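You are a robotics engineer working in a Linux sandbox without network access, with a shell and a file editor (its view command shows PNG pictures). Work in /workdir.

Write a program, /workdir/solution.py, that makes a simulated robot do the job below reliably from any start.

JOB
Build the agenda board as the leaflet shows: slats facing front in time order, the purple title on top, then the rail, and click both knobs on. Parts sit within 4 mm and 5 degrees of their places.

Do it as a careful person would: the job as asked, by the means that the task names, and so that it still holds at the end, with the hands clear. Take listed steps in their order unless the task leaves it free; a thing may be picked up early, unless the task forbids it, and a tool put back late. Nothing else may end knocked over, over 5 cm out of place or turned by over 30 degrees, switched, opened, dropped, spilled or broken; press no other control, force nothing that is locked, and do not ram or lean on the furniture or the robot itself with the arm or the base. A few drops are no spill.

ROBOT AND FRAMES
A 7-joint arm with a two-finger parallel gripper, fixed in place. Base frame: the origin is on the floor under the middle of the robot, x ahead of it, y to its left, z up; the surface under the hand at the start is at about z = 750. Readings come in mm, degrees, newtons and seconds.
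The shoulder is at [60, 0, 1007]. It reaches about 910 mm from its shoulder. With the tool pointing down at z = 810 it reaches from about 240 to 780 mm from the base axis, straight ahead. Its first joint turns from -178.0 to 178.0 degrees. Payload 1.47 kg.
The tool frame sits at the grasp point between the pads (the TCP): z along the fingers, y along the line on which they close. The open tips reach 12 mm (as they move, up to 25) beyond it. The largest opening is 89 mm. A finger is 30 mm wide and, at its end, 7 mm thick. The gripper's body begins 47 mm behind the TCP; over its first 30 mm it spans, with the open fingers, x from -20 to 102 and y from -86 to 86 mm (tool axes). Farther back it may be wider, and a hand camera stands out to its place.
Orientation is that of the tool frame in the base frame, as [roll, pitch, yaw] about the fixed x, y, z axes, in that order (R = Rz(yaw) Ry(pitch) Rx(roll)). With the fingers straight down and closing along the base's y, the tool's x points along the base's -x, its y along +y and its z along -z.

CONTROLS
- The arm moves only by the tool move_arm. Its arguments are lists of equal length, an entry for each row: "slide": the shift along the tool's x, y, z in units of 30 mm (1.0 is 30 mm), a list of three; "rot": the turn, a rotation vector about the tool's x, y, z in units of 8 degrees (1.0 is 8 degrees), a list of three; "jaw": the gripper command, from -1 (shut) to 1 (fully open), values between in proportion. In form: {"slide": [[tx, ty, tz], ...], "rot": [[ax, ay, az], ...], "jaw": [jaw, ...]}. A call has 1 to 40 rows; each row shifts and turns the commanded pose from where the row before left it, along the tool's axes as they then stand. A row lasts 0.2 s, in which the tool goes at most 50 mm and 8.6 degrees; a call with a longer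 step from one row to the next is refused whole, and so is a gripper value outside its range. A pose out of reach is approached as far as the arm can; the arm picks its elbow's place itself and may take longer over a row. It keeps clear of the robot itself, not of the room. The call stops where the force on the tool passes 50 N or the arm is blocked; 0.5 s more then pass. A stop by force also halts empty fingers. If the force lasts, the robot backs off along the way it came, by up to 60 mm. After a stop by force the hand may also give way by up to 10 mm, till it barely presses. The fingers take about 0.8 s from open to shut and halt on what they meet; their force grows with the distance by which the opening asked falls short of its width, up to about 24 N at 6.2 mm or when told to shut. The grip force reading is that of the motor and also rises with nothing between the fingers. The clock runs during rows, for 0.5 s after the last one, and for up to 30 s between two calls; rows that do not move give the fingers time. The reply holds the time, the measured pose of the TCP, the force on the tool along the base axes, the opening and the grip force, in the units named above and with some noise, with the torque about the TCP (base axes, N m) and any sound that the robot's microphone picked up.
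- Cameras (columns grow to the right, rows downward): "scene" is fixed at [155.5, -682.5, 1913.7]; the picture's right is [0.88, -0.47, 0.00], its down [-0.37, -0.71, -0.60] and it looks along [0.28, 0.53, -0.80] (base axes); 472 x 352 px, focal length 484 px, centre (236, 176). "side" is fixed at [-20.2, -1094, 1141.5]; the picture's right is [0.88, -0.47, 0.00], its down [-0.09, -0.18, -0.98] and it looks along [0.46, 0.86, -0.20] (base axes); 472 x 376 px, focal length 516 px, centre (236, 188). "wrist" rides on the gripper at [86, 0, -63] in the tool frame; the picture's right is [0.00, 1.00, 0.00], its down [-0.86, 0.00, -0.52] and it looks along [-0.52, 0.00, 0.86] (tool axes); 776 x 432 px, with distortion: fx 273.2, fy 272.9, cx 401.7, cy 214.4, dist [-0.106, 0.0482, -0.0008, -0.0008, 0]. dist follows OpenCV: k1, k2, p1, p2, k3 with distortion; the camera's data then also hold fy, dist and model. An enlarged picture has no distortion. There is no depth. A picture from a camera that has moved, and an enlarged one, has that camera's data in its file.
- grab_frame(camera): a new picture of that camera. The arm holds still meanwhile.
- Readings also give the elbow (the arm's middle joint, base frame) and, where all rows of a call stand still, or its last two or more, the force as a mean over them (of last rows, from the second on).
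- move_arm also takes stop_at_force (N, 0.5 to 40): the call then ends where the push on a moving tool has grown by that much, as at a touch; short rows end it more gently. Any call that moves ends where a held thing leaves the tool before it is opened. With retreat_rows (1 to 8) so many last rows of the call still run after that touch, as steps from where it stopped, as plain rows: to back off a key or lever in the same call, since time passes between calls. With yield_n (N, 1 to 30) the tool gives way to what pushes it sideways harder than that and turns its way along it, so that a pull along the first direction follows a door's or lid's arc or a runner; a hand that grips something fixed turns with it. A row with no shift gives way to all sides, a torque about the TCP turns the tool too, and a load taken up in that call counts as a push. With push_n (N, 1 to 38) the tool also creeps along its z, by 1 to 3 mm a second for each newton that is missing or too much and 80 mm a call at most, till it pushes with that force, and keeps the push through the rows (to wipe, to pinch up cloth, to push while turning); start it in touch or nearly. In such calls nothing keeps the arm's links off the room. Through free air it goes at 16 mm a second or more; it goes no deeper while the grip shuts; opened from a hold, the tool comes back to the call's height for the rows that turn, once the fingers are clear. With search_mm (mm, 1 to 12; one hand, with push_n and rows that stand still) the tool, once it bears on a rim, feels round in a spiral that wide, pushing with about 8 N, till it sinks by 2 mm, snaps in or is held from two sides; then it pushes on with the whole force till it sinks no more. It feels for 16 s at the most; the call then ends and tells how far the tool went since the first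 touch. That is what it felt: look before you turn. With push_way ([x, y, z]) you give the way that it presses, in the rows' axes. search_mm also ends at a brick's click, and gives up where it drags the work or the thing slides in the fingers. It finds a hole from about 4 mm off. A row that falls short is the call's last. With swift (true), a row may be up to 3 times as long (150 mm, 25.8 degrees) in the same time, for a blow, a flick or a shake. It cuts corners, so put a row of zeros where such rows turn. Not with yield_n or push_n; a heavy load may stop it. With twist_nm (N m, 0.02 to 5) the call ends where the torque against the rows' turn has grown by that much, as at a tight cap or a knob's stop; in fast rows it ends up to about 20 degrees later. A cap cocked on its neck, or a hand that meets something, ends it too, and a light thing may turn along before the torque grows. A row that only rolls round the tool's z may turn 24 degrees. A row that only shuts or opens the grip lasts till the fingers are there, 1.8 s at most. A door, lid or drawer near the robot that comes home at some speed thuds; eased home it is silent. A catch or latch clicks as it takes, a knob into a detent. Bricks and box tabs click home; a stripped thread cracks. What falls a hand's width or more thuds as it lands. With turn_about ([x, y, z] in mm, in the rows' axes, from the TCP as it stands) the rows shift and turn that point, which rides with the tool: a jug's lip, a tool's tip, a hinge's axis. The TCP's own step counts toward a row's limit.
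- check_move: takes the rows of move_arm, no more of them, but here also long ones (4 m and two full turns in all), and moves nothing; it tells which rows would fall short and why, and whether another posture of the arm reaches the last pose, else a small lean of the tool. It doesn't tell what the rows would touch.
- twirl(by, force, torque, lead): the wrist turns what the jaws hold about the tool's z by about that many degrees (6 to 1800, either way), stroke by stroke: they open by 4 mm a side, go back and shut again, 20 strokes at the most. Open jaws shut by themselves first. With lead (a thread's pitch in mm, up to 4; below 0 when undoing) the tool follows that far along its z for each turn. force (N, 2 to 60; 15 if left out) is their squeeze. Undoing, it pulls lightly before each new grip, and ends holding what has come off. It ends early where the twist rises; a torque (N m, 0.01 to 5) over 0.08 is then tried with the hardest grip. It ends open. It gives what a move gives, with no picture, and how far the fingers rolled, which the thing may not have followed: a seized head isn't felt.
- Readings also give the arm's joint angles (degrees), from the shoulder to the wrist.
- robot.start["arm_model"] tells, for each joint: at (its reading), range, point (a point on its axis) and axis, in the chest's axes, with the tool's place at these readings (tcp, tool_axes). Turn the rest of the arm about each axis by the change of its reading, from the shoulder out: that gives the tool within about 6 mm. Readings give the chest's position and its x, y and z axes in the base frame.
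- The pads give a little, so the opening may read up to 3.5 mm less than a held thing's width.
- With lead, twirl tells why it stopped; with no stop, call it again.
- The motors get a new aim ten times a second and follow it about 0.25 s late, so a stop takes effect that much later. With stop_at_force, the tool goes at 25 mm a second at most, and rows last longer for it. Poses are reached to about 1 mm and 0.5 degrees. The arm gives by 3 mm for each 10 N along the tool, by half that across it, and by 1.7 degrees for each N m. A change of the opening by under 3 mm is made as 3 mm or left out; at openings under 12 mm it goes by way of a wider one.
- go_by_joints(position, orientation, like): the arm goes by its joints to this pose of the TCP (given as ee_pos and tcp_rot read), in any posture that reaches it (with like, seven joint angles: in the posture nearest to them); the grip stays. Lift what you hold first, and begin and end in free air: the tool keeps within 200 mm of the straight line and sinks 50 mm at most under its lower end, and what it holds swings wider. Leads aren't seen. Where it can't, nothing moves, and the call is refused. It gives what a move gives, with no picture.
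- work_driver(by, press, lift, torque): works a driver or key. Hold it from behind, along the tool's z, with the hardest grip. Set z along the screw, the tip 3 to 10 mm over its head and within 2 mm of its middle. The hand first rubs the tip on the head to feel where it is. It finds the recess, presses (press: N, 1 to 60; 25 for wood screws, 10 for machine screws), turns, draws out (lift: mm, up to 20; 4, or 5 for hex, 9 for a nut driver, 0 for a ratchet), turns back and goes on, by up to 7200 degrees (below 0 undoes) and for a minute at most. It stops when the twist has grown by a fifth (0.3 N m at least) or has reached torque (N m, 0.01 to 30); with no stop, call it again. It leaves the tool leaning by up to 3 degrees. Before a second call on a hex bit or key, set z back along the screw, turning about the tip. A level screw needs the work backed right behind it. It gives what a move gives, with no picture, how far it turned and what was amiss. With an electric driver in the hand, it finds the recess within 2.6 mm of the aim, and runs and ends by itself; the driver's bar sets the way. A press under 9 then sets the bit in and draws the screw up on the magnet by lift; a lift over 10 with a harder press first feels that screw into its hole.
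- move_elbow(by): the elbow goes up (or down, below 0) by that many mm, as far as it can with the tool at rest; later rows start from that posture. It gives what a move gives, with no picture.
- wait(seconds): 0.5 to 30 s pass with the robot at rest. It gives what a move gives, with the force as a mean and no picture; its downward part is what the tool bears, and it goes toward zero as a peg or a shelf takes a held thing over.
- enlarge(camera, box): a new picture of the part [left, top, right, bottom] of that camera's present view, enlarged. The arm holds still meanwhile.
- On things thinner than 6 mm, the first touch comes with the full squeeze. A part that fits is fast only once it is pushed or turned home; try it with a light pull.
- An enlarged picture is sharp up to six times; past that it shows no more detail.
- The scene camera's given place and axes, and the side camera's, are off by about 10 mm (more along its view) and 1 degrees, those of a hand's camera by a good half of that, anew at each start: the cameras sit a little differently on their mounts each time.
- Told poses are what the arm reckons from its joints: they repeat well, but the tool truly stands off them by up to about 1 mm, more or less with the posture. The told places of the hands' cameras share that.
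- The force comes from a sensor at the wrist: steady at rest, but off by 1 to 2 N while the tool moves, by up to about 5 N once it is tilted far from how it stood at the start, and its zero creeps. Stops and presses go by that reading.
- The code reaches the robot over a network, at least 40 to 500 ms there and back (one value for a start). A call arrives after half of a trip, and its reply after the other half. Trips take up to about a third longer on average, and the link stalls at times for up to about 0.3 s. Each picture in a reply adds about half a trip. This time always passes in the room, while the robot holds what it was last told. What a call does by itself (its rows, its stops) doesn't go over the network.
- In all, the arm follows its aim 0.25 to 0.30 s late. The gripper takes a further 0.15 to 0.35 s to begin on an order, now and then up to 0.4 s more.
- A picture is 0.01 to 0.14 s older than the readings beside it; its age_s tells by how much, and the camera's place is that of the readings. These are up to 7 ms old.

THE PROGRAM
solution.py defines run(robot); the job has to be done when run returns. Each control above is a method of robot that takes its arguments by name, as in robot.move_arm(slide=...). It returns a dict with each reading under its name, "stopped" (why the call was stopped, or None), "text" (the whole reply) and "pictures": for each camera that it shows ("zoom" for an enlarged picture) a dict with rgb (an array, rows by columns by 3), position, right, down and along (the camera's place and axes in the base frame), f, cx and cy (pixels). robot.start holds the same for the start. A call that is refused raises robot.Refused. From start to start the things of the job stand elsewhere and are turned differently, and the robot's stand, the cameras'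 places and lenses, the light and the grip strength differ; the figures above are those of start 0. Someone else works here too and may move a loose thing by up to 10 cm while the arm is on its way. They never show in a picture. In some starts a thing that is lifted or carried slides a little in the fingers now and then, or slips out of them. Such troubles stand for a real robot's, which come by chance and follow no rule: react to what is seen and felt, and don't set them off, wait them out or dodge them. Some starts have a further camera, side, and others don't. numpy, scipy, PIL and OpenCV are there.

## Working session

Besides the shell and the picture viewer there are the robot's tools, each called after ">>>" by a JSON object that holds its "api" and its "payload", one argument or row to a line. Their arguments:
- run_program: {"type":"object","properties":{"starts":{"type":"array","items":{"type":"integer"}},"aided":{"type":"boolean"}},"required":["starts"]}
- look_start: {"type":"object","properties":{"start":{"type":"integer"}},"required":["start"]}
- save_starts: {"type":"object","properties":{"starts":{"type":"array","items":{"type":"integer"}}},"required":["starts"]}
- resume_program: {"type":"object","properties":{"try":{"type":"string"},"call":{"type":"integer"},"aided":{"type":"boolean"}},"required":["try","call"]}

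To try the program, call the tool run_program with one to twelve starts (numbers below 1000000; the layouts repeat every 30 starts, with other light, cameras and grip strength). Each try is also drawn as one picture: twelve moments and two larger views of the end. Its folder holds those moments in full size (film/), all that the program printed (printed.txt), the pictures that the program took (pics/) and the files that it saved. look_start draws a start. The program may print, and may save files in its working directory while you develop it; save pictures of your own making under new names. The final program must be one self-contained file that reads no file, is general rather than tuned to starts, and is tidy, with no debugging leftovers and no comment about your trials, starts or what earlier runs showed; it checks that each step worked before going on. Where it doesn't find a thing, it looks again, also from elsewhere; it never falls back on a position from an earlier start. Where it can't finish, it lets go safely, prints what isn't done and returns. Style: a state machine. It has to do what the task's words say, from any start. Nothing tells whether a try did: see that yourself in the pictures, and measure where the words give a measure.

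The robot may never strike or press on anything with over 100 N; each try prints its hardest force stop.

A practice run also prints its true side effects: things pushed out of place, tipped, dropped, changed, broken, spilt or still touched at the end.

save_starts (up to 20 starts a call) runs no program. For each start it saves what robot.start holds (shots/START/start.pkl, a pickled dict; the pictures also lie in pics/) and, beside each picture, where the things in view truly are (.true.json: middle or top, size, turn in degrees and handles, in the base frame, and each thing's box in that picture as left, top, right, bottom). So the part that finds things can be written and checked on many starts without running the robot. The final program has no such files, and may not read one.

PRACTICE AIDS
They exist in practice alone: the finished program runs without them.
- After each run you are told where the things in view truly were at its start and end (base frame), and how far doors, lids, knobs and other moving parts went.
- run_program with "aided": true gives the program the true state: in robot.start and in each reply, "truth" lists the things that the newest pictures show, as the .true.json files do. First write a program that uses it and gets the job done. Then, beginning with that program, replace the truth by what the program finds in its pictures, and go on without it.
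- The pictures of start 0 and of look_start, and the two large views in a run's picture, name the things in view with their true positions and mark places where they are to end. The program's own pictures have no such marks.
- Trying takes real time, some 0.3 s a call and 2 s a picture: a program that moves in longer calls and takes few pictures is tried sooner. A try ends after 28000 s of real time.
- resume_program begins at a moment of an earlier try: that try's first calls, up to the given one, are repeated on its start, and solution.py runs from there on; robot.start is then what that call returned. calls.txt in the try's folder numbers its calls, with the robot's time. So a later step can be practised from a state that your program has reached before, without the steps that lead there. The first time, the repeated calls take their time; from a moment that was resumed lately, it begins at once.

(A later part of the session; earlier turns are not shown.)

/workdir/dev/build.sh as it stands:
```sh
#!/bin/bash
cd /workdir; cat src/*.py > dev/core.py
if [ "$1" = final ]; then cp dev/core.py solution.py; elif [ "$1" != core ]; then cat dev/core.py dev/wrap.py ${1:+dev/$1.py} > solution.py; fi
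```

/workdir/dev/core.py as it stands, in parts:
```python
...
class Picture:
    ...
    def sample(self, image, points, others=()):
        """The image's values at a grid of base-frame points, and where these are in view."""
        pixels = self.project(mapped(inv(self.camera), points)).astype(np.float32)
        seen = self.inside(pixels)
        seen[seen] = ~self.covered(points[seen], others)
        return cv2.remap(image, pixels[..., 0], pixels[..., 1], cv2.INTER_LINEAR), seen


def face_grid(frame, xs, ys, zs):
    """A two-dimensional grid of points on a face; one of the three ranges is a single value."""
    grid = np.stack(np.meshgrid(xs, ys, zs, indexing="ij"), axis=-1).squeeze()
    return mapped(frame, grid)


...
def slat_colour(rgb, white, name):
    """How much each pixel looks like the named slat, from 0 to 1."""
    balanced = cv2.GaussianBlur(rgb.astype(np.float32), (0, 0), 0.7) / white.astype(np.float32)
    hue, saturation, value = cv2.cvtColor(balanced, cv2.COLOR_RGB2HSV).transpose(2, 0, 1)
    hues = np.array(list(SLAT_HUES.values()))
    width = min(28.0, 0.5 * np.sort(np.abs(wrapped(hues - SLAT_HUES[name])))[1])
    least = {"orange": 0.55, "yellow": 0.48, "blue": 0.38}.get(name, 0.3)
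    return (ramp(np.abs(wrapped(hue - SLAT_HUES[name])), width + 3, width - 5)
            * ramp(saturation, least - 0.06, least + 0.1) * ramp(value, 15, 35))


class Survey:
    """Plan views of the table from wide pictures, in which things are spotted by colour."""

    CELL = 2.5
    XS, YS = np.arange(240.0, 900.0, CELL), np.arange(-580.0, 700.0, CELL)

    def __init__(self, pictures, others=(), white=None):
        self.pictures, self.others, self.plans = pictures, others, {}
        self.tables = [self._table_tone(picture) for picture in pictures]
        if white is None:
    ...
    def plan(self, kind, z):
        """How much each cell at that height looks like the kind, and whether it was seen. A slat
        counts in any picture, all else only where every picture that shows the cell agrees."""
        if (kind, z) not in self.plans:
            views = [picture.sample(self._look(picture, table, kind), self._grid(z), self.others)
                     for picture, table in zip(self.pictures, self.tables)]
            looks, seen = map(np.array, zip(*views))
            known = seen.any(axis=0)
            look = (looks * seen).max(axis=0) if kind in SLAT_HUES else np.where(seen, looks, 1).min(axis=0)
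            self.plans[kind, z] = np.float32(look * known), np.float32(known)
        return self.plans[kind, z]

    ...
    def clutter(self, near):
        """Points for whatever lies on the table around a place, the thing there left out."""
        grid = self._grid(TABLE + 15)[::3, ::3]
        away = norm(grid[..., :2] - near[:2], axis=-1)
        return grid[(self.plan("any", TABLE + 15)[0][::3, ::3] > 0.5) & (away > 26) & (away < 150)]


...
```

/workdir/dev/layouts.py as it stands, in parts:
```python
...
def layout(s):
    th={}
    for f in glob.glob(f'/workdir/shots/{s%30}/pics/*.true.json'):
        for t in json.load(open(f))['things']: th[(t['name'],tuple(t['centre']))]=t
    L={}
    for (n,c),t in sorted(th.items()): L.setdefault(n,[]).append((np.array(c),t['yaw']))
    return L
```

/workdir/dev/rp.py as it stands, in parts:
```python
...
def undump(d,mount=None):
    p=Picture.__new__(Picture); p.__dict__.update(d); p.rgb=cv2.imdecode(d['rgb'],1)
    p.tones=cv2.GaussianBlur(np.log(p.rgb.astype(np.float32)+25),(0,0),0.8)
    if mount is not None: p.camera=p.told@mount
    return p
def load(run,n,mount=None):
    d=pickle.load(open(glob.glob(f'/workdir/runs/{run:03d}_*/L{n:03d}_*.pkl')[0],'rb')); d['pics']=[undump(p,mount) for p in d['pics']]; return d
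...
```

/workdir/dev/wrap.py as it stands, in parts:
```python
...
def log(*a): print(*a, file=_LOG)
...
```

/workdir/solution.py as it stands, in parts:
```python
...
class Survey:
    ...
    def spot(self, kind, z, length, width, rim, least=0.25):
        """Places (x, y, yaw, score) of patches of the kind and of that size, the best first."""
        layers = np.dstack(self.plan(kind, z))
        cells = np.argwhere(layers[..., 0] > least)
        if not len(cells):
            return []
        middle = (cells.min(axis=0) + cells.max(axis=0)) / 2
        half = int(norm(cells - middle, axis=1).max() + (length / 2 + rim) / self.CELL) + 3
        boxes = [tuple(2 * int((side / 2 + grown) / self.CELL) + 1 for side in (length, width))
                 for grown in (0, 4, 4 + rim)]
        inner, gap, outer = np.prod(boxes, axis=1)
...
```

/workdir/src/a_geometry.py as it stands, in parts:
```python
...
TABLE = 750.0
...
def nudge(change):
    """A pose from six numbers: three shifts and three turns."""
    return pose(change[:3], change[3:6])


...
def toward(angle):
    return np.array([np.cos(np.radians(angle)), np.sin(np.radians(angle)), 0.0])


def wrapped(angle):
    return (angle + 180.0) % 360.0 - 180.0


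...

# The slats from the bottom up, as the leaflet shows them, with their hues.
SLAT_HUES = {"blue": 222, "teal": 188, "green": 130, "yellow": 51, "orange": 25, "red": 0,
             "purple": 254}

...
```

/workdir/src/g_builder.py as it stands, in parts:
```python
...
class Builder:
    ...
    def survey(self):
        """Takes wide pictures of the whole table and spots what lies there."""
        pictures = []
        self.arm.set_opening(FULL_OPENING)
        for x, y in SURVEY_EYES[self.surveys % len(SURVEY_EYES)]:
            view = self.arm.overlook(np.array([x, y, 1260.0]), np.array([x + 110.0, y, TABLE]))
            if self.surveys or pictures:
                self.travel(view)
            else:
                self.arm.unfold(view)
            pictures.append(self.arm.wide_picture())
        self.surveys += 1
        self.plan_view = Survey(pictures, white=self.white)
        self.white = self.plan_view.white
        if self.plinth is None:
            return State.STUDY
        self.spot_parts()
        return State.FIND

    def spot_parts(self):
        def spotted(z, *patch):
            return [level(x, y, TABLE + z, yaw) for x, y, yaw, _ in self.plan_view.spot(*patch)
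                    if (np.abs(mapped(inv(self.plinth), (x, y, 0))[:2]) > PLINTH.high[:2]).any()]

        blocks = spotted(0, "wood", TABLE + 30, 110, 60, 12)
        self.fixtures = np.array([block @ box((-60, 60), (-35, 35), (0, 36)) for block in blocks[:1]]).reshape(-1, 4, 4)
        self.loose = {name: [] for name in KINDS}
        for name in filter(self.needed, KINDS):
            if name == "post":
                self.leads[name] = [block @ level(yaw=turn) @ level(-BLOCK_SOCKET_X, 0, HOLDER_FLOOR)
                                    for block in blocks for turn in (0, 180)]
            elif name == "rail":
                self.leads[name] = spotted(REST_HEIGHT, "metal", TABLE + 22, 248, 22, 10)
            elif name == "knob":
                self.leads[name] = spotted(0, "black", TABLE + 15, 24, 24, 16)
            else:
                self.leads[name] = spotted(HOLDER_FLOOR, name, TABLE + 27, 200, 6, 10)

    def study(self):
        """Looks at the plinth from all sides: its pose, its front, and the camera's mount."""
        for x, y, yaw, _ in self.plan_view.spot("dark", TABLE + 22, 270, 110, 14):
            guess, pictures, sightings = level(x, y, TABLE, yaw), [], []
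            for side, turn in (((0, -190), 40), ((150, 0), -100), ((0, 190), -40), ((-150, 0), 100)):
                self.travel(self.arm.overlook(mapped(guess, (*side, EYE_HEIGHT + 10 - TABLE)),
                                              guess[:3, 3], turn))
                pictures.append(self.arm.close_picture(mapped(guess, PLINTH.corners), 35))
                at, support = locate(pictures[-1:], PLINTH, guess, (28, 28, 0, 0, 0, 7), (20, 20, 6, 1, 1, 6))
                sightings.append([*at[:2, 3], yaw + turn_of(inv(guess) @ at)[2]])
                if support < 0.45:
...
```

```bash
cd /workdir; cat dev/t6.py dev/t2.py dev/rp.py dev/layouts.py dev/t3.py; ls runs runs/009_start0 | head -80
```

```text
from rp import *
m=nudge(np.array([4.3,0.3,-4.2,-.15,.47,-.05]))
P=[undump(d,m) for d in pickle.load(open('../runs/009_start0/survey1.pkl','rb'))]
sv=Survey(P)
for a in [('dark',772,270,110,14),('wood',780,110,60,12),('metal',772,248,22,10),('black',765,24,24,16)]+[(c,777,200,6,10) for c in SLAT_HUES]:
    t=time.time(); r=sv.spot(*a); print(a[0],' '.join(f'({x:.0f},{y:.0f},{w:.0f};{s:.2f})' for x, y, w, s in r), f'{time.time()-t:.1f}s')
from core import *
from layouts import layout
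import pickle,time,sys
F=[Solid(box_corners((-17,17),(s*40,s*90),(-60,16))) for s in(1,-1)]+[Solid(box_corners((-40,40),(-90,90),(-150,-45)))]
for s in range(int(sys.argv[1]),int(sys.argv[2])):
    d=pickle.load(open(f'../shots/{s}/start.pkl','rb')); L=layout(s)
    T=np.eye(4); T[:3,:3]=Rotation.from_euler('xyz',d['tcp_rot'],degrees=True).as_matrix(); T[:3,3]=d['ee_pos']
    pic=Picture(d['pictures']['wrist'],np.eye(4),[(f,T) for f in F]); t=time.time(); sv=Survey([pic]); out=[]
    a,b=L['grooved post']; L['block']=[((a[0]+b[0])/2,a[1])]
    for n,args in [('agenda plinth',('dark',772,270,110,14)),('block',('wood',780,110,60,12)),('top rail',('metal',772,248,22,10)),('black knob',('black',765,24,24,16))]+[(c+' slat',(c,772,200,12,10)) for c in SLAT_HUES]:
        pl=sv.spot(*args,least=0.1)
        for c,y in L[n]:
            if not pic.sample(pic.rgb,c[None,None]+0.)[1].all(): continue
            e=[np.hypot(p[0]-c[0],p[1]-c[1]) for p in pl]
            if not e or min(e)>25: out.append(f'{n[:8]}:MISS({min(e+[999]):.0f})'); continue
            k=int(np.argmin(e))
            if k>len(L[n])-1 or e[k]>13 or pl[k][3]<.3: out.append(f'{n[:8]}:#{k} e{e[k]:.0f} s{pl[k][3]:.2f}')
    print(s,f'{time.time()-t:.1f}s',' | '.join(out))
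from core import *
import pickle,glob,time
np.set_printoptions(precision=2,suppress=True,linewidth=200)
def undump(d,mount=None):
    p=Picture.__new__(Picture); p.__dict__.update(d); p.rgb=cv2.imdecode(d['rgb'],1)
    p.tones=cv2.GaussianBlur(np.log(p.rgb.astype(np.float32)+25),(0,0),0.8)
    if mount is not None: p.camera=p.told@mount
    return p
def load(run,n,mount=None):
    d=pickle.load(open(glob.glob(f'/workdir/runs/{run:03d}_*/L{n:03d}_*.pkl')[0],'rb')); d['pics']=[undump(p,mount) for p in d['pics']]; return d
def fmt(T): return f'{T[:3,3]} r{Rotation.from_matrix(T[:3,:3]).as_euler("xyz",degrees=True)}'
def overlay(pic, shape, frames, others=()):
    im = pic.rgb[:, :, ::-1].copy()
    for fr, col in frames:
        s = Sight(pic, shape, fr, others)
        for u, v in pic.project(mapped(inv(pic.camera) @ fr, s.points)) if len(s.points) else ():
            cv2.circle(im, (int(u * 16), int(v * 16)), 14, col, -1, cv2.LINE_AA, 4)
    return im
import json,glob,numpy as np
def layout(s):
    th={}
    for f in glob.glob(f'/workdir/shots/{s%30}/pics/*.true.json'):
        for t in json.load(open(f))['things']: th[(t['name'],tuple(t['centre']))]=t
    L={}
    for (n,c),t in sorted(th.items()): L.setdefault(n,[]).append((np.array(c),t['yaw']))
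    return L
from core import *
from layouts import layout
import time
np.set_printoptions(precision=0,suppress=True,linewidth=200)
print(wrist_roll(aimed((603.8,91.3,990),-97.5,20)), wrist_roll(aimed((382.9,259.8,1086),180,0)), posture(aimed((382.9,259.8,1086),180,0)))
import core; core.MOST_ROLL=999
def sg(side,t,off): 
    z=5+25*np.cos(np.radians(t))+15*abs(np.sin(np.radians(t)))
    return level(yaw=side)@aimed((off,0,z),0,t)
for s in range(30):
    L=layout(s); pc,py=L['agenda plinth'][0]; B=level(pc[0],pc[1],750,py); out=[]
    posts=np.concatenate([B@level(x,0,SOCKET_FLOOR,y)@POST.boxes for x,y in((106,180),(-106,0))])
    for k,n in enumerate(SLAT_HUES):
        c,y=L[n+' slat'][0]; A=level(c[0],c[1],756,y); res=[]
        for side in (0,180):
            for t,off in ((20,8),(15,0),(25,18)):
                G=sg(side,t,off)
                pick=np.array([raised(A,h)@G for h in (0,32)]); place=np.array([B@level(z=z)@G for z in (36+24*k,POST_TOP-20,POST_TOP+30)])
                g=[gaps(body_boxes(p,finger_boxes(18)),posts).min() for p in (pick,place)]
                res.append((min(spare_reach(pick),spare_reach(place),g[0]-10,g[1]-3,1)-(t!=20)*.5,side,t,spare_reach(pick),spare_reach(place),*g))
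        b=max(res)
        if b[0]<1: out.append(f'{n}:{np.array(b[1:])}')
    print(s,py,' '.join(out))
runs:
002_start1
004_start0
005_start0
006_start0
007_start0
008_start0
009_start0
010_start0

runs/009_start0:
L001_PLINTH.jpg
L001_PLINTH.pkl
L002_PLINTH.jpg
L002_PLINTH.pkl
L003_PLINTH.jpg
L003_PLINTH.pkl
L004_PLINTH.jpg
L004_PLINTH.pkl
L005_POST.jpg
L005_POST.pkl
L006_POST.jpg
L006_POST.pkl
L007_POST.jpg
L007_POST.pkl
L008_POST.jpg
L008_POST.pkl
L009_POST.jpg
L009_POST.pkl
L010_POST.jpg
L010_POST.pkl
L011_POST.jpg
L011_POST.pkl
L012_PLINTH.jpg
L012_PLINTH.pkl
calls.txt
film
film.png
log.txt
pics
printed.txt
solution.py
study.pkl
survey1.pkl
```

View /workdir/start0/pics/000_scene.png

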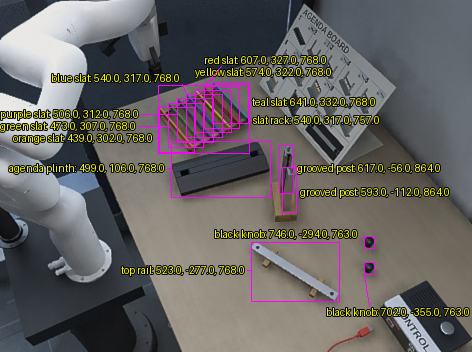

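```bash
cd /workdir; ls runs/009_start0/pics | head; python3 dev/tile.py tmp/a.png 1 runs/009_start0/pics/001_*.png runs/009_start0/pics/002_*.png; cat dev/tile.py
```

```text
000_scene.json
000_scene.png
000_side.json
000_side.png
000_wrist.json
000_wrist.png
003_wrist.json
003_wrist.png
007_wrist.json
007_wrist.png
import sys,cv2,numpy as np
out=sys.argv[1]; n=int(sys.argv[2]); ims=[cv2.imread(f) for f in sys.argv[3:]]
h=max(i.shape[0] for i in ims); w=max(i.shape[1] for i in ims)
ims=[cv2.copyMakeBorder(i,0,h-i.shape[0],0,w-i.shape[1],0) for i in ims]
for i,f in zip(ims,sys.argv[3:]): cv2.putText(i,f.split('/')[-1],(4,14),0,0.45,(0,255,255),1)
while len(ims)%n: ims.append(ims[0]*0)
cv2.imwrite(out,np.vstack([np.hstack(ims[i:i+n]) for i in range(0,len(ims),n)]))[ WARN:0@0.029] global loadsave.cpp:275 findDecoder imread_('runs/009_start0/pics/001_*.png'): can't open/read file: check file path/integrity
[ WARN:0@0.029] global loadsave.cpp:275 findDecoder imread_('runs/009_start0/pics/002_*.png'): can't open/read file: check file path/integrity
Traceback (most recent call last):
  File "/workdir/dev/tile.py", line 3, in <module>
    h=max(i.shape[0] for i in ims); w=max(i.shape[1] for i in ims)
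  File "/workdir/dev/tile.py", line 3, in <genexpr>
    h=max(i.shape[0] for i in ims); w=max(i.shape[1] for i in ims)
          ^^^^^^^
AttributeError: 'NoneType' object has no attribute 'shape'
```

```bash
cd /workdir; python3 dev/tile.py tmp/a.png 1 runs/009_start0/pics/003_wrist.png runs/009_start0/pics/007_wrist.png
```

```text
(no output)
```

View /workdir/tmp/a.png

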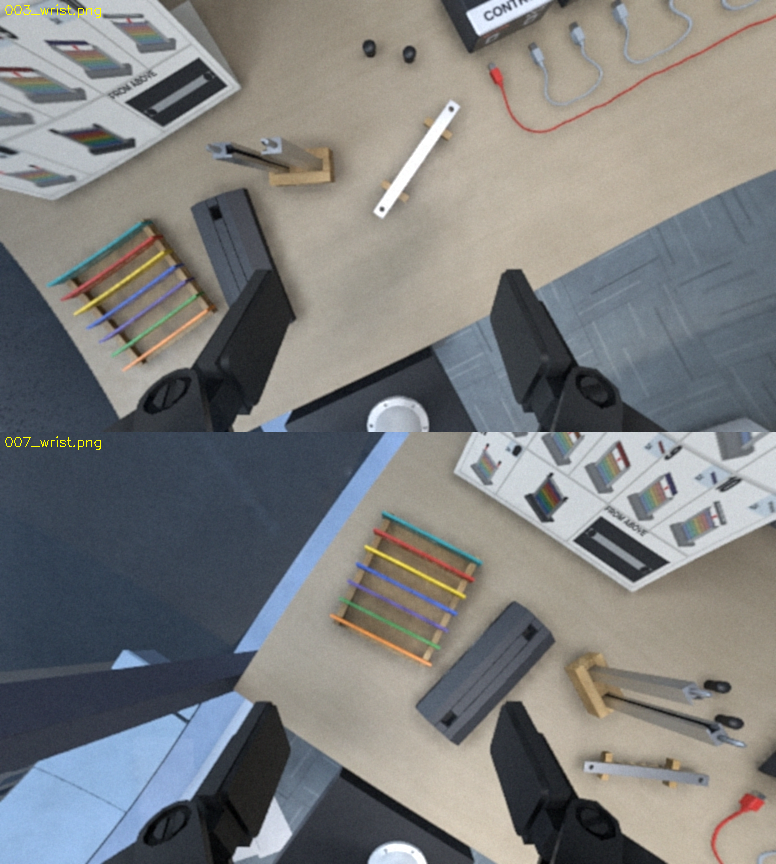

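```bash
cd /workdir
python3 - <<'E'
import re
s=open('src/a_geometry.py').read()
s=s.replace('''# The slats from the bottom up, as the leaflet shows them, with their hues.
SLAT_HUES = {"blue": 222, "teal": 188, "green": 130, "yellow": 51, "orange": 25, "red": 0,
             "purple": 254}''','''# The slats from the bottom up, as the leaflet shows them, with the range of their hues when
# the table's colour is taken for white.
SLAT_HUES = {"blue": (212, 234), "teal": (172, 208), "green": (85, 170), "yellow": (42, 72),
             "orange": (15, 39), "red": (-20, 13), "purple": (236, 285)}''')
open('src/a_geometry.py','w').write(s)
E
cat > src/c_survey.py <<'E'


# -------------------------------------------------------------------------------- survey

def ramp(values, low, high):
    return np.clip((values - low) / (high - low), 0, 1).astype(np.float32)


def slat_colour(rgb, white, name):
    """How much each pixel looks like the named slat, from 0 to 1."""
    balanced = cv2.GaussianBlur(rgb.astype(np.float32), (0, 0), 0.7) / np.float32(white)
    hue, saturation, value = cv2.cvtColor(balanced, cv2.COLOR_RGB2HSV).transpose(2, 0, 1)
    low, high = SLAT_HUES[name]
    least = {"green": 0.22, "purple": 0.28, "teal": 0.33}.get(name, 0.42)
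    return (ramp(np.abs(wrapped(hue - (low + high) / 2)) - (high - low) / 2, 3, -3)
            * ramp(saturation, least - 0.07, least + 0.07) * ramp(value, 0.12, 0.3))


class Survey:
    """Plan views of the table from wide pictures, in which things are spotted by colour."""

    CELL = 3.0
    XS, YS = np.arange(240.0, 920.0, CELL), np.arange(-580.0, 720.0, CELL)

    def __init__(self, pictures, others=()):
        self.pictures, self.others, self.plans = pictures, others, {}
        self.whites = [self._table_colour(picture) for picture in pictures]
        self.white = np.mean(self.whites, axis=0)

    def _grid(self, z):
        return face_grid(np.eye(4), self.XS, self.YS, [z])

    def _table_colour(self, picture):
        """The commonest warm tint on the table's plane."""
        rgb, seen = picture.sample(picture.rgb, self._grid(TABLE)[::4, ::4])
        warm = np.log((rgb[seen, 0] + 8.0) / (rgb[seen, 2] + 8.0))
        return np.median(rgb[seen][warm >= np.percentile(warm, 40)], axis=0)

    @staticmethod
    def _look(rgb, white, kind):
        if kind in SLAT_HUES:
            return slat_colour(rgb, white, kind)
        tones = np.log((cv2.GaussianBlur(rgb.astype(np.float32), (0, 0), 0.7) + 8) / (white + 8))
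        warm, bright = tones[..., 0] - tones[..., 2], tones.mean(axis=-1)
        plain = ramp(np.abs(tones[..., 1] - (tones[..., 0] + tones[..., 2]) / 2), 0.25, 0.15)
        if kind == "wood":
            return ramp(warm, 0.08, 0.25) * ramp(warm, 1.1, 0.8) * plain
        if kind == "metal":
            return ramp(warm, -0.06, -0.22) * ramp(warm, -0.9, -0.7) * ramp(bright, -0.9, -0.6) * plain
        if kind == "dark":
            return ramp(bright, -0.25, -0.6) * ramp(warm, 0.0, -0.15) * plain
        if kind == "black":
            return ramp(bright, -0.55, -0.95) * ramp(warm, 0.35, 0.15)
        return np.maximum(ramp(np.abs(warm), 0.1, 0.22), ramp(bright, -0.6, -0.9))

    def plan(self, kind, z):
        """How much each cell at that height looks like the kind, and whether it was seen. A slat
        counts in any picture, all else only where every picture that shows the cell agrees."""
        if (kind, z) not in self.plans:
            views = [picture.sample(self._look(picture.rgb, white, kind), self._grid(z), self.others)
                     for picture, white in zip(self.pictures, self.whites)]
            looks, seen = map(np.array, zip(*views))
            known = seen.any(axis=0)
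            look = (looks * seen).max(axis=0) if kind in SLAT_HUES else np.where(seen, looks, 1).min(axis=0)
            self.plans[kind, z] = np.float32(look * known), np.float32(known)
        return self.plans[kind, z]

    def spot(self, kind, z, length, width, gap, rim, least=0.12):
        """Places (x, y, yaw, score) of patches of the kind and of that size, the best first.
        From `gap` mm outside the patch, a rim has to look different."""
        look, known = self.plan(kind, z)
        other = known - (look if kind in SLAT_HUES else self.plan("any", z)[0])
        layers = np.dstack([look, known, other])
        boxes = [tuple(2 * int((side / 2 + grown) / self.CELL) + 1 for side in (length, width))
                 for grown in (0, gap, gap + rim)]
        inner, between, outer = np.prod(boxes, axis=1)
        middle = np.array(look.shape) / 2
        places = []
        step = 180.0 if length == width else np.degrees(max(10.0, width / 3) / length)
        for yaw in np.arange(0.0, 180.0, step):
            axes = np.column_stack([toward(yaw)[:2], toward(yaw + 90)[:2]])
            half = (middle @ np.abs(axes)).astype(int)
            warp = np.c_[axes, middle - axes @ half]
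            turned = cv2.warpAffine(layers, warp[::-1], tuple(2 * half),
                                    flags=cv2.INTER_LINEAR | cv2.WARP_INVERSE_MAP)
            sums = [cv2.boxFilter(turned, -1, box, normalize=False) for box in boxes]
            inside, around = sums[0] / inner, (sums[2] - sums[1]) / (outer - between)
            score = (inside[..., 0] / np.maximum(inside[..., 1], 0.8)
                     * (around[..., 2] / np.maximum(around[..., 1], 0.8)) ** 2)
            for _ in range(8):
                _, best, _, cell = cv2.minMaxLoc(score)
                if best > least:
                    x, y = warp @ (*cell, 1) * self.CELL + (self.XS[0], self.YS[0])
                    places.append((x, y, yaw, best))
                    cv2.circle(score, cell, int(max(0.4 * length, 24) / self.CELL), 0, -1)
        distinct = []
        for place in sorted(places, key=lambda place: -place[3]):
            if all(norm(np.subtract(place, other)[:2]) > max(0.4 * length, 24) for other in distinct):
                distinct.append(place)
        return distinct[:8]

    def clutter(self, near):
        """Points for whatever lies on the table around a place, the thing there left out."""
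        grid = self._grid(TABLE + 15)[::3, ::3]
        away = norm(grid[..., :2] - near[:2], axis=-1)
        return grid[(self.plan("any", TABLE + 15)[0][::3, ::3] > 0.5) & (away > 26) & (away < 150)]
E
cat > dev/t6.py <<'E'
from rp import *
m=nudge(np.array([4.3,0.3,-4.2,-.15,.47,-.05]))
P=[undump(d,m) for d in pickle.load(open('../runs/009_start0/survey1.pkl','rb'))]
sv=Survey(P); print(sv.whites)
for a in [('dark',772,270,110,6,14),('wood',780,110,60,6,12),('metal',772,248,22,5,10),('black',765,17,17,12,14)]+[(c,777,200,6,9,10) for c in SLAT_HUES]:
    t=time.time(); r=sv.spot(*a); print(a[0],' '.join(f'({x:.0f},{y:.0f},{w:.0f};{s:.2f})' for x, y, w, s in r), f'{time.time()-t:.1f}s')
E
dev/build.sh core; cd dev; timeout 300 python3 t6.py; python3 -c "
from layouts import *
for k,v in layout(0).items(): print(k,v)"
```

```text
[array([161., 152., 137.]), array([160.5, 154. , 140. ])]
dark (501,105,171;0.63) (607,85,171;0.33) (394,124,171;0.26) (914,17,0;0.17) (610,533,0;0.15) (811,-25,78;0.15) (698,-592,93;0.15) (308,491,101;0.14) 0.6s
wood (605,-84,73;0.48) (581,-123,52;0.27) (598,-40,83;0.23) (598,260,10;0.18) (560,-64,10;0.18) (440,268,73;0.18) (433,317,73;0.18) (642,-49,10;0.18) 0.6s
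metal (522,-275,118;0.53) (787,257,90;0.32) (475,-185,118;0.31) (569,-364,116;0.30) (439,157,171;0.29) (593,133,171;0.29) (787,360,88;0.29) (535,328,99;0.28) 1.7s
black (668,-463,0;0.51) (754,-295,0;0.51) (700,-349,0;0.48) (734,-463,0;0.25) (694,-463,0;0.23) (818,-16,0;0.23) (734,-283,0;0.18) (616,41,0;0.18) 0.3s
blue (539,317,97;0.75) (550,236,97;0.44) (529,397,97;0.40) (608,455,0;0.33) (319,487,3;0.31) (257,563,92;0.29) (256,677,95;0.28) (422,491,0;0.27) 1.3s
teal (641,330,97;0.92) (651,250,97;0.56) (630,410,97;0.53) (831,282,77;0.23) (802,154,77;0.22) (615,489,100;0.19) (662,169,97;0.19) 1.4s
green (472,302,97;0.73) (461,382,97;0.48) (485,217,95;0.38) (837,284,77;0.19) (811,156,80;0.18) (451,463,97;0.17) (491,136,95;0.15) 1.5s
yellow (573,312,97;0.97) (584,232,97;0.57) (563,392,97;0.57) (547,474,100;0.19) (594,151,97;0.19) 1.3s
orange (440,289,97;0.64) (430,369,97;0.48) (516,377,9;0.18) (419,449,97;0.18) (452,166,92;0.18) (601,310,100;0.12) 1.4s
red (606,319,97;0.81) (595,400,97;0.49) (620,240,100;0.47) (613,-462,166;0.26) (534,-443,166;0.26) (588,-379,92;0.18) (625,159,95;0.17) (585,480,97;0.16) 1.3s
purple (507,310,97;0.70) (518,229,97;0.43) (492,390,100;0.42) (528,149,97;0.14) 1.2s
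agenda plinth [(array([499., 106., 768.]), 172.0)]
black knob [(array([ 702., -355.,  763.]), -126.0), (array([ 746., -294.,  763.]), 177.0)]
blue slat [(array([540., 317., 768.]), -81.0)]
green slat [(array([473., 307., 768.]), -81.0)]
grooved post [(array([ 593., -112.,  864.]), 67.0), (array([617., -56., 864.]), -113.0)]
orange slat [(array([439., 302., 768.]), -81.0)]
purple slat [(array([506., 312., 768.]), -81.0)]
red slat [(array([607., 327., 768.]), -81.0)]
slat rack [(array([540., 317., 757.]), -81.0)]
teal slat [(array([641., 332., 768.]), -81.0)]
top rail [(array([ 523., -277.,  768.]), -62.0)]
yellow slat [(array([574., 322., 768.]), -81.0)]
```

```bash
cd /workdir; python3 - <<'E'
s=open('src/g_builder.py').read()
s=s.replace('Survey(pictures, white=self.white)','Survey(pictures)')
s=s.replace('TABLE + 30, 110, 60, 12)','TABLE + 30, 110, 60, 6, 12)').replace('TABLE + 22, 248, 22, 10)','TABLE + 22, 248, 22, 5, 10)')
s=s.replace('TABLE + 15, 24, 24, 16)','TABLE + 15, 17, 17, 12, 14)').replace('TABLE + 27, 200, 6, 10)','TABLE + 27, 200, 6, 9, 10)').replace('TABLE + 22, 270, 110, 14)','TABLE + 22, 270, 110, 6, 14)')
open('src/g_builder.py','w').write(s)
E
dev/build.sh
```

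```text
(no output)
```

>>> {"api": "run_program", "payload": {
  "starts": [0],
  "aided": true
}}

```text
start 0: the program ran to its end; ended at 552 s after 269 calls; force stops 0; side effects: none; picture: runs/011_start0/film.png
truly, at the start (base frame, mm): agenda plinth middle [499.0, 106.0, 768.0], turned 172.0 degrees; grooved post middle [617.0, -56.0, 864.0], turned -113.0 degrees; grooved post middle [593.0, -112.0, 864.0], turned 67.0 degrees; blue slat middle [540.0, 317.0, 768.0], turned -81.0 degrees; teal slat middle [641.0, 332.0, 768.0], turned -81.0 degrees; green slat middle [473.0, 307.0, 768.0], turned -81.0 degrees; yellow slat middle [574.0, 322.0, 768.0], turned -81.0 degrees; orange slat middle [439.0, 302.0, 768.0], turned -81.0 degrees; red slat middle [607.0, 327.0, 768.0], turned -81.0 degrees; purple slat middle [506.0, 312.0, 768.0], turned -81.0 degrees; top rail middle [523.0, -277.0, 768.0], turned -62.0 degrees; black knob middle [746.0, -294.0, 763.0], turned 177.0 degrees; black knob middle [702.0, -355.0, 763.0], turned -126.0 degrees; slat rack middle [540.0, 317.0, 757.0], turned -81.0 degrees
truly, at the end (base frame, mm): agenda plinth middle [499.0, 106.0, 768.0], turned 172.0 degrees; grooved post middle [604.0, 92.0, 866.0], turned 172.0 degrees; grooved post middle [393.0, 120.0, 866.0], turned -8.0 degrees; blue slat middle [500.0, 106.0, 798.0], turned 172.0 degrees; teal slat middle [498.0, 106.0, 822.0], turned 172.0 degrees; green slat middle [499.0, 106.0, 846.0], turned 172.0 degrees; yellow slat middle [499.0, 106.0, 870.0], turned 172.0 degrees; orange slat middle [499.0, 106.0, 894.0], turned 172.0 degrees; red slat middle [499.0, 106.0, 918.0], turned 172.0 degrees; purple slat middle [499.0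, 106.0, 942.0], turned 172.0 degrees; top rail middle [499.0, 105.0, 959.0], turned -8.0 degrees; black knob middle [609.0, 91.0, 976.0], turned -161.0 degrees; black knob middle [702.0, -355.0, 763.0], turned -126.0 degrees; red plug middle [598.0, -485.0, 756.0], turned -90.0 degrees; control unit middle [720.0, -538.0, 789.0], turned -90.0 degrees; rail rest middle [523.0, -277.0, 757.0], turned -62.0 degrees
PICK: the arm fell short
Not done: ['knob']
```

```bash
cd /workdir; grep -v '^   #\|truth' runs/011_start0/log.txt | cut -c1-150 | grep -v '^  spot' | awk 'NR<75'; echo ...; tail -32 runs/011_start0/log.txt | cut -c1-220
```

```text
== SURVEY  call 0 real 0
  route [array([ 432.,  263., 1163.])] 0.0s
== STUDY  call 5 real 9
  route [array([ 501.,  222., 1082.])] 0.0s
  L001_PLINTH sup 0.95 d [ -5.55 -10.62  -4.64] r [0.01 0.33 1.02] at [490.97 106.79 745.36] r[  0.04  -0.32 172.2 ] 0.8s
  route [array([ 335.,  187., 1049.])] 0.0s
  L002_PLINTH sup 1.00 d [  9.61 -10.63  -2.28] r [-0.12 -0.2   1.2 ] at [506.3  106.74 747.72] r[  0.09   0.21 172.38] 1.2s
  route [array([ 412.,   -5., 1081.])] 0.0s
  L003_PLINTH sup 0.99 d [ 7.87 -6.54 -3.54] r [-0.2  -0.42  0.97] at [504.64 110.8  746.46] r[  0.14   0.45 172.15] 1.0s
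  route [array([ 660.,   50., 1048.])] 0.0s
  L004_PLINTH sup 0.74 d [ -2.6  -13.53  -1.25] r [-0.14  0.97  1.2 ] at [493.7  103.83 748.75] r[  0.27  -0.94 172.38] 1.0s
  calib [ 4.98  0.33 -4.14] [-0.14  0.39 -0.02] [498.9  105.56 749.91] r[  0.     0.   172.44] 0.85
  print 0.571
  print 0.046
== FIND post call 14 real 44
  route [array([ 489.,  -90., 1035.])] 0.0s
  L005_POST sup 0.89 d [-3.1   0.29  0.1 ] r [ 0.04  0.06 -5.39] at [ 593.03 -112.36  756.1 ] r[ 0.07 -0.01 67.53] 1.0s
  L006_POST sup 0.54 d [-2.91  0.3  -0.18] r [ 0.04 -0.07 -6.09] at [ 593.46 -112.36  755.82] r[   0.05    0.06 -113.17] 1.0s
  route [array([ 505.,  -45., 1035.])] 0.0s
  L007_POST sup 0.85 d [ 3.15 -1.96 -0.19] r [ 0.06 -0.05 -6.05] at [617.1  -57.23 755.81] r[   0.02    0.07 -113.12] 1.1s
  L008_POST sup 0.51 d [ 3.18 -1.95 -0.19] r [ 0.04 -0.05 -5.96] at [617.13 -57.25 755.81] r[-0.03 -0.05 66.96] 0.9s
== PLAN post call 18 real 59
  grasp [  0.     0.   187.22] r[180. -10. 180.] cost 1.2 final True
== PICK post call 18 real 60
  route [array([ 617.,  -57., 1008.])] 0.0s
  L009_POST sup 0.86 d [ 0.96  0.62 -0.44] r [-0.02  0.09 -0.12] at [617.89 -56.63 755.37] r[  -0.06    0.02 -113.24] 0.4s
== CARRY post call 24 real 71
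  route [array([ 565.,   97., 1031.]), array([565.,  97., 981.])] 0.0s
== INSERT post call 26 real 76
  L010_POST sup 0.83 d [0.56 0.71 0.25] r [ 0.14 -0.27 -0.04] at [563.28  95.99 794.03] r[  0.01  -0.2  172.71] 0.4s
  L011_PLINTH sup 1.00 d [ 0.09 -0.55  0.11] r [-0.   -0.01 -0.06] at [499.01 105.12 750.  ] r[ -0.     0.01 172.37] 0.2s
== CHECK post call 33 real 88
  route [array([ 545.,  174., 1061.])] 0.0s
  L012_POST sup 0.88 d [ 0.43 -0.48 -0.03] r [0.01 0.06 0.19] at [604.3   91.15 757.37] r[ -0.01  -0.06 172.62] 0.3s
== FIND post call 36 real 92
== PLAN post call 36 real 92
  grasp [  0.     0.   187.22] r[180. -10.   0.] cost 1.3 final True
== PICK post call 36 real 92
  route [array([ 593., -112., 1008.])] 0.0s
  L013_POST sup 0.89 d [ 0.79  0.45 -0.75] r [-0.05  0.03 -0.81] at [ 593.76 -112.    755.34] r[ 0.08  0.04 66.72] 0.5s
== CARRY post call 42 real 102
  route [array([ 404.,   75., 1031.]), array([355., 125., 981.])] 0.0s
== INSERT post call 44 real 108
  L014_POST sup 0.83 d [0.31 0.67 0.35] r [ 0.34 -0.09  0.01] at [352.96 124.73 793.43] r[ 0.3   0.12 -7.57] 0.4s
  L015_PLINTH sup 0.97 d [ 0.15 -0.13  0.11] r [ 0.   -0.01 -0.  ] at [499.05 105.42 750.02] r[ -0.     0.01 172.43] 0.2s
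== CHECK blue call 51 real 120
  route [array([ 339.,  183., 1067.])] 0.0s
  L016_POST sup 0.88 d [ 0.03  0.09 -0.12] r [ 0.02  0.07 -0.08] at [393.73 119.64 757.29] r[ 0.01  0.07 -7.65] 0.4s
== FIND blue call 54 real 125
  route [array([ 392.,  277., 1034.])] 0.0s
  L017_SLAT sup 0.78 d [ 1.33 -0.92 -0.4 ] r [ 0.01 -0.16  1.18] at [540.86 315.85 755.6 ] r[  0.16  -0.01 -81.42] 0.8s
== PLAN blue call 56 real 128
  grasp [-8.    0.   33.62] r[180. -20. 180.] cost 3.2 final True
== PICK blue call 56 real 128
  route [array([540., 324., 823.])] 0.0s
  L018_SLAT sup 0.99 d [-0.06  0.65 -0.01] r [-0.    0.02  0.08] at [540.8  316.49 755.59] r[  0.14  -0.01 -81.34] 0.1s
== CARRY blue call 62 real 138
  route [array([ 506.,  175., 1015.]), array([ 506.,  105., 1015.])] 0.0s
== INSERT blue call 65 real 145
  L019_SLAT sup 0.91 d [0.9  0.5  0.17] r [-0.06 -0.69 -0.09] at [498.32 104.09 981.9 ] r[  0.13  -0.51 172.77] 0.2s
  L020_POST sup 0.89 d [-0.09 -1.2   0.13] r [ 0.08 -0.01 -0.06] at [603.91  90.68 757.54] r[ -0.08  -0.   172.38] 0.4s
== CHECK teal call 72 real 166
  route [array([ 444.,  181., 1060.])] 0.0s
  L021_SLAT sup 0.97 d [ 2.1  -0.69 -0.08] r [ 0.01 -0.   -0.01] at [501.   104.87 785.82] r[ -0.01   0.   172.43] 0.1s
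== FIND teal call 76 real 170
  route [array([ 492.,  294., 1034.])] 0.0s
  L022_SLAT sup 0.80 d [ 1.15  1.32 -0.85] r [ 0.01 -0.14  1.19] at [641.82 331.23 755.15] r[  0.14  -0.01 -81.4 ] 0.5s
== PLAN teal call 79 real 174
  grasp [-8.    0.   33.62] r[180. -20. 180.] cost 2.6 final True
== PICK teal call 79 real 174
  route [array([641., 339., 823.])] 0.0s
  L023_SLAT sup 0.92 d [-0.22  0.49 -0.01] r [-0.01 -0.    0.08] at [641.6  331.71 755.14] r[  0.15  -0.01 -81.32] 0.1s
== CARRY teal call 86 real 185
  route [array([ 508.,  174., 1016.]), array([ 508.,  104., 1016.])] 0.1s
...
     truth black knob (612.0, 93.0, 978.0) -161.0 1
   #259 531.4 move1  [611.9, 92.3, 993.3] [-179.7, -20.2, -7.5] F[-0.1, 0.1, 0.3] w42.0 j3,7 -113.2,31.9  
     truth yellow slat (499.0, 106.0, 870.0) 172.0 0
     truth red slat (499.0, 106.0, 918.0) 172.0 0
     truth purple slat (499.0, 106.0, 942.0) 172.0 0
     truth black knob (609.0, 91.0, 976.0) -161.0 0
   #260 532.7 move2  [611.4, 92.6, 1025.2] [-179.7, -20.2, -7.5] F[0.0, 0.0, 0.1] w42.0 j3,7 -110.3,28.0  
== CHECK knob call 260 real 539
   #261 534.5 move1  [611.3, 92.7, 1024.9] [-179.7, -20.2, -7.5] F[-0.1, 0.0, 0.2] w88.4 j3,7 -110.3,28.0  
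  route [array([ 541.,  171., 1071.])] 0.0s
   #262 536.8 move6  [542.5, 172.3, 1069.0] [179.6, -1.8, 19.9] F[-0.2, 0.3, 0.1] w88.4 j3,7 -106.4,10.2  
   #263 enlarge [482, 115, 611, 202] (436, 776, 3) f1286.9
  L063_KNOB sup 0.75 d [ 1.55 -0.86  0.09] r [ 0.02  0.1  -0.  ] at [609.47  90.23 963.49] r[ -0.01  -0.1  172.44] 0.2s
== FIND knob call 263 real 543
  route [array([ 575., -393., 1038.])] 0.0s
   #264 541.8 move15  [578.5, -392.4, 1036.0] [-178.7, -29.6, -37.7] F[-0.4, 0.0, -0.4] w88.4 j3,7 -137.1,11.2  
   #265 enlarge [337, 118, 466, 190] (436, 776, 3) f1613.0
  L064_KNOB sup 0.29 d [ 11.88 -12.26   0.01] r [0. 0. 0.] at [ 679.38 -475.26  750.01] r[0. 0. 0.] 0.3s
  route [array([ 599., -294., 1038.])] 0.0s
   #266 545.1 move3  [599.1, -294.6, 1038.6] [-178.9, -29.9, -29.0] F[-0.4, -0.4, 0.1] w88.4 j3,7 -127.3,7.7  
   #267 enlarge [334, 118, 464, 190] (436, 776, 3) f1602.4
  L065_KNOB sup 0.67 d [ 2.37 -6.91 -0.05] r [0.   0.01 0.  ] at [ 702.87 -355.91  749.95] r[0.   0.01 0.  ] 0.3s
== PLAN knob call 267 real 551
  grasp [ 0.    0.   32.12] r[180. -20.   0.] cost 2.8 final True
== PICK knob call 267 real 551
   #268 549.1 move1  [599.5, -293.9, 1038.9] [-178.9, -29.9, -29.0] F[-0.1, -0.5, 0.0] w42.4 j3,7 -127.3,7.9  
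  route [array([ 703., -356.,  827.])] 0.0s
   #269 552.2 move7  [709.5, -355.6, 832.5] [-178.8, -21.6, -30.1] F[-0.2, -0.3, 0.1] w42.4 j3,7 -148.1,20.0  
!! TROUBLE PICK the arm fell short
== RECOVER knob call 269 real 554
== FINISH knob call 269 real 554
END real 554 sim 552.2
```

View /workdir/runs/011_start0/film.png

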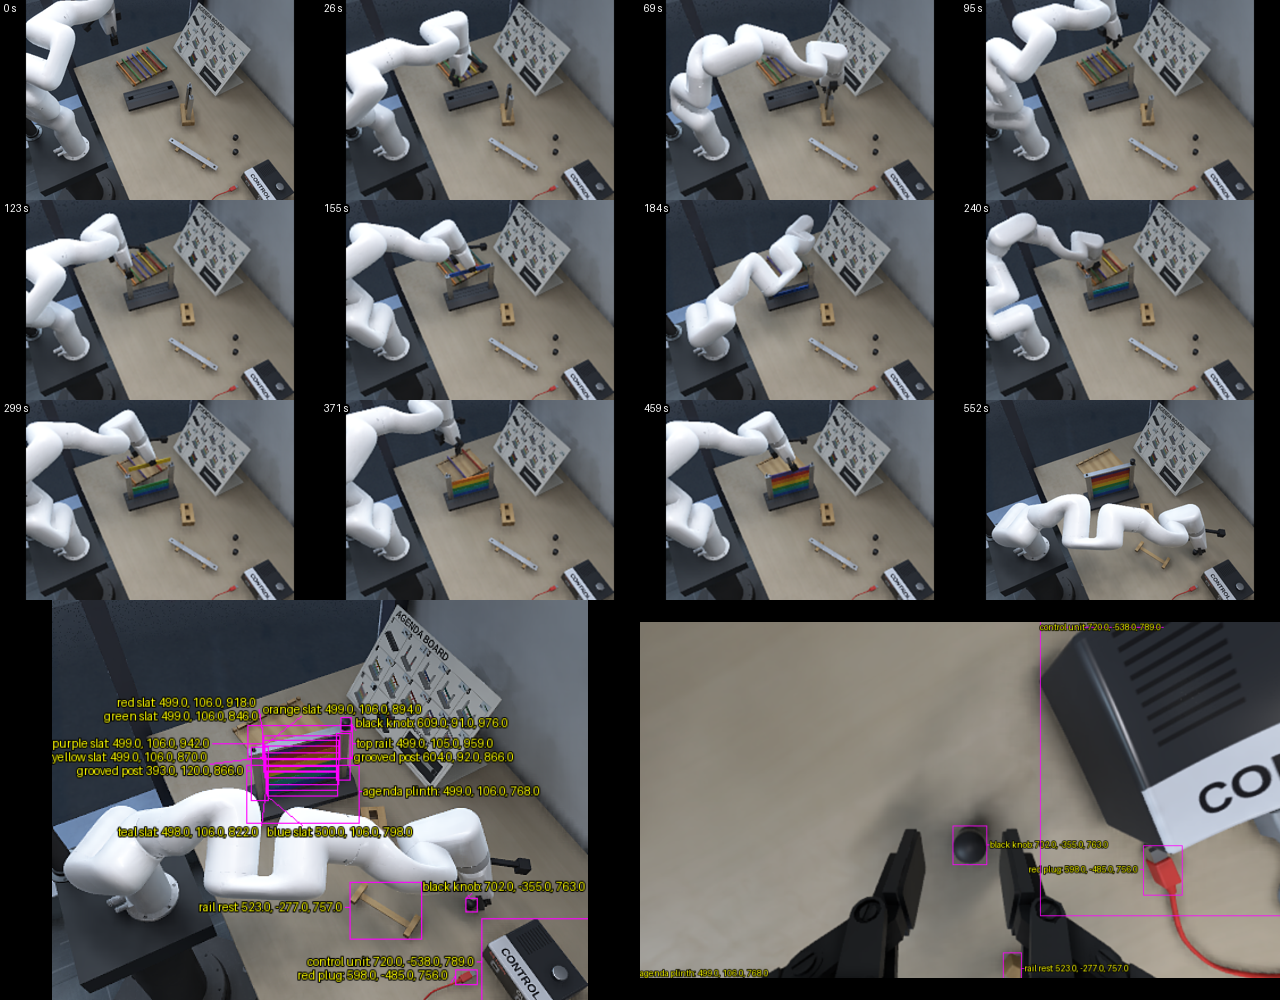

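```bash
cd /workdir; L=runs/011_start0/log.txt; awk '/== PICK post call 18/,/== CHECK post call 33/' $L | cut -c1-170 | grep -v 'truth [^g]'; awk '/== PICK blue/,/== CHECK teal/' $L | cut -c1-170 | grep -v 'truth [^b]'
```

```text
== PICK post call 18 real 60
   #19 61.0 move1  [505.6, -44.5, 1035.1] [-179.9, -32.4, -5.8] F[-0.2, -0.3, 0.1] w33.5 j3,7 -16.4,11.3  
  route [array([ 617.,  -57., 1008.])] 0.0s
   #20 64.4 move12  [616.6, -57.4, 1007.1] [-179.9, -9.8, 67.1] F[-0.3, 0.1, 0.0] w33.5 j3,7 -45.9,-89.3  
   #21 enlarge [327, 155, 456, 283] (436, 776, 3) f917.6
  L009_POST sup 0.86 d [ 0.96  0.62 -0.44] r [-0.02  0.09 -0.12] at [617.89 -56.63 755.37] r[  -0.06    0.02 -113.24] 0.4s
   #22 69.2 move14 4 [617.9, -55.6, 941.5] [-179.9, -9.9, 67.0] F[-0.1, -0.1, -0.1] w33.5 j3,7 -43.3,-92.1  
   #23 71.0 move1  [617.9, -55.7, 941.9] [-179.9, -9.9, 67.0] F[-0.1, -0.1, 0.2] w17.9 j3,7 -43.3,-92.1  
     truth grooved post (617.0, -57.0, 864.0) -113.0 0
   #24 73.5 move8 12 [618.2, -56.1, 981.3] [-179.9, -9.9, 67.0] F[-0.2, -0.4, -1.4] w17.9 j3,7 -43.7,-89.8  
     truth grooved post (618.0, -57.0, 903.0) -113.0 0
== CARRY post call 24 real 71
  route [array([ 565.,   97., 1031.]), array([565.,  97., 981.])] 0.0s
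   #25 76.7 move10  [564.8, 97.5, 1030.4] [179.8, -9.8, -7.3] F[0.0, -0.4, -0.9] w17.9 j3,7 -43.7,21.5  
     truth grooved post (563.0, 98.0, 953.0) 172.0 0
   #26 78.2 move2  [564.9, 96.6, 980.5] [179.9, -9.9, -7.3] F[-0.5, -0.5, -0.9] w17.9 j3,7 -43.3,20.5  
     truth grooved post (564.0, 97.0, 903.0) 172.0 0
== INSERT post call 26 real 76
   #27 enlarge [330, 115, 459, 208] (436, 776, 3) f1253.6
   #28 enlarge [320, 171, 450, 404] (436, 776, 3) f489.2
  L010_POST sup 0.83 d [0.56 0.71 0.25] r [ 0.14 -0.27 -0.04] at [563.28  95.99 794.03] r[  0.01  -0.2  172.71] 0.4s
  L011_PLINTH sup 1.00 d [ 0.09 -0.55  0.11] r [-0.   -0.01 -0.06] at [499.01 105.12 750.  ] r[ -0.     0.01 172.37] 0.2s
   #29 81.4 move2  [604.1, 92.2, 976.2] [179.7, -10.0, -7.3] F[-0.5, -0.3, -0.9] w17.9 j3,7 -47.7,12.4  
     truth grooved post (603.0, 92.0, 898.0) 172.0 0
   #30 82.6 move2  [605.1, 92.0, 976.8] [179.7, -10.0, -7.3] F[-0.5, -0.3, -1.3] w17.9 j3,7 -47.6,12.2  
     truth grooved post (604.0, 92.0, 899.0) 172.0 0
   #31 85.0 move7 5 [605.6, 92.1, 943.9] [179.8, -10.0, -7.4] F[-0.8, 0.0, 2.6] w17.9 j3,7 -46.2,10.8  
     truth grooved post (604.0, 92.0, 866.0) 172.0 0
   #32 86.4 move1  [605.6, 91.7, 941.7] [179.8, -10.0, -7.4] F[-0.3, -0.3, 0.2] w33.5 j3,7 -46.1,10.7  
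   #33 88.1 move4  [605.2, 92.3, 1006.4] [179.8, -10.0, -7.3] F[-0.6, 0.0, 0.1] w33.5 j3,7 -46.7,13.4  
== CHECK post call 33 real 88
== PICK blue call 56 real 128
   #57 131.7 move1  [391.4, 277.1, 1033.9] [180.0, -33.4, 39.9] F[-0.2, -0.9, -0.3] w17.9 j3,7 -10.2,8.0  
  route [array([540., 324., 823.])] 0.0s
   #58 134.7 move10  [539.4, 323.6, 821.6] [-179.8, -19.8, 98.6] F[-0.2, -0.2, -0.2] w17.9 j3,7 -39.9,-104.8  
   #59 enlarge [326, 69, 455, 314] (436, 776, 3) f472.2
  L018_SLAT sup 0.99 d [-0.06  0.65 -0.01] r [-0.    0.02  0.08] at [540.8  316.49 755.59] r[  0.14  -0.01 -81.34] 0.1s
   #60 137.9 move8 4 [538.5, 323.9, 787.9] [-179.8, -19.8, 98.5] F[-0.1, 0.0, 0.1] w17.9 j3,7 -38.1,-108.0  
   #61 139.4 move1  [538.5, 323.8, 788.2] [-179.9, -19.8, 98.5] F[-0.1, 0.0, 0.2] w4.8 j3,7 -38.1,-108.0  
   #62 141.8 move7 12 [538.4, 324.5, 822.9] [-179.9, -19.8, 98.5] F[0.3, -0.2, -0.4] w4.8 j3,7 -39.9,-104.5  
     truth blue slat (539.0, 317.0, 803.0) -81.0 0
== CARRY blue call 62 real 138
  route [array([ 506.,  175., 1015.]), array([ 506.,  105., 1015.])] 0.0s
   #63 145.5 move14  [505.8, 174.9, 1014.5] [180.0, -19.9, -7.4] F[-0.5, -0.3, -0.3] w4.8 j3,7 -113.9,7.3  
     truth blue slat (498.0, 176.0, 994.0) 173.0 0
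   #64 146.9 move2  [505.3, 104.9, 1014.1] [-180.0, -19.9, -7.2] F[-0.6, 0.3, -0.7] w4.8 j3,7 -122.0,-2.1  
     truth blue slat (498.0, 106.0, 994.0) 173.0 0
   #65 148.6 move0  [505.9, 104.3, 1014.6] [180.0, -19.8, -7.3] F[-0.4, 0.0, -0.1] w4.8 j3,7 -154.4,20.6  
     truth blue slat (498.0, 105.0, 994.0) 173.0 0
== INSERT blue call 65 real 145
   #66 enlarge [325, 37, 454, 133] (436, 776, 3) f1155.3
     truth blue slat (498.0, 105.0, 995.0) 173.0 0
   #67 enlarge [320, 51, 449, 345] (436, 776, 3) f390.6
  L019_SLAT sup 0.91 d [0.9  0.5  0.17] r [-0.06 -0.69 -0.09] at [498.32 104.09 981.9 ] r[  0.13  -0.51 172.77] 0.2s
  L020_POST sup 0.89 d [-0.09 -1.2   0.13] r [ 0.08 -0.01 -0.06] at [603.91  90.68 757.54] r[ -0.08  -0.   172.38] 0.4s
   #68 151.5 move1  [505.7, 103.8, 998.7] [-179.9, -16.3, -7.5] F[0.1, -0.2, -0.6] w4.8 j3,7 -153.4,20.2  
     truth blue slat (497.0, 105.0, 979.0) 173.0 4
   #69 155.2 move14 3.5 [505.6, 103.8, 975.9] [180.0, -20.5, -7.5] F[-0.1, -0.2, -0.4] w4.8 j3,7 -136.2,14.5  
     truth blue slat (498.0, 105.0, 956.0) 172.0 1
   #70 162.8 move32 5 [507.5, 104.1, 818.1] [-180.0, -20.3, -7.6] F[-1.3, -0.5, 1.6] w4.8 j3,7 -125.0,65.1  stopped in row 32: the force on the tool changed by as much as
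     truth blue slat (500.0, 105.0, 798.0) 172.0 0
   #71 164.3 move1  [507.5, 104.1, 818.0] [-180.0, -20.3, -7.6] F[-0.4, -0.6, 0.0] w17.9 j3,7 -125.0,65.1  
     truth blue slat (500.0, 106.0, 798.0) 172.0 0
   #72 167.2 move10  [507.3, 103.6, 1015.0] [-179.9, -20.5, -7.6] F[-0.2, -0.2, -0.3] w17.9 j3,7 -134.6,10.5  
== CHECK teal call 72 real 166
```

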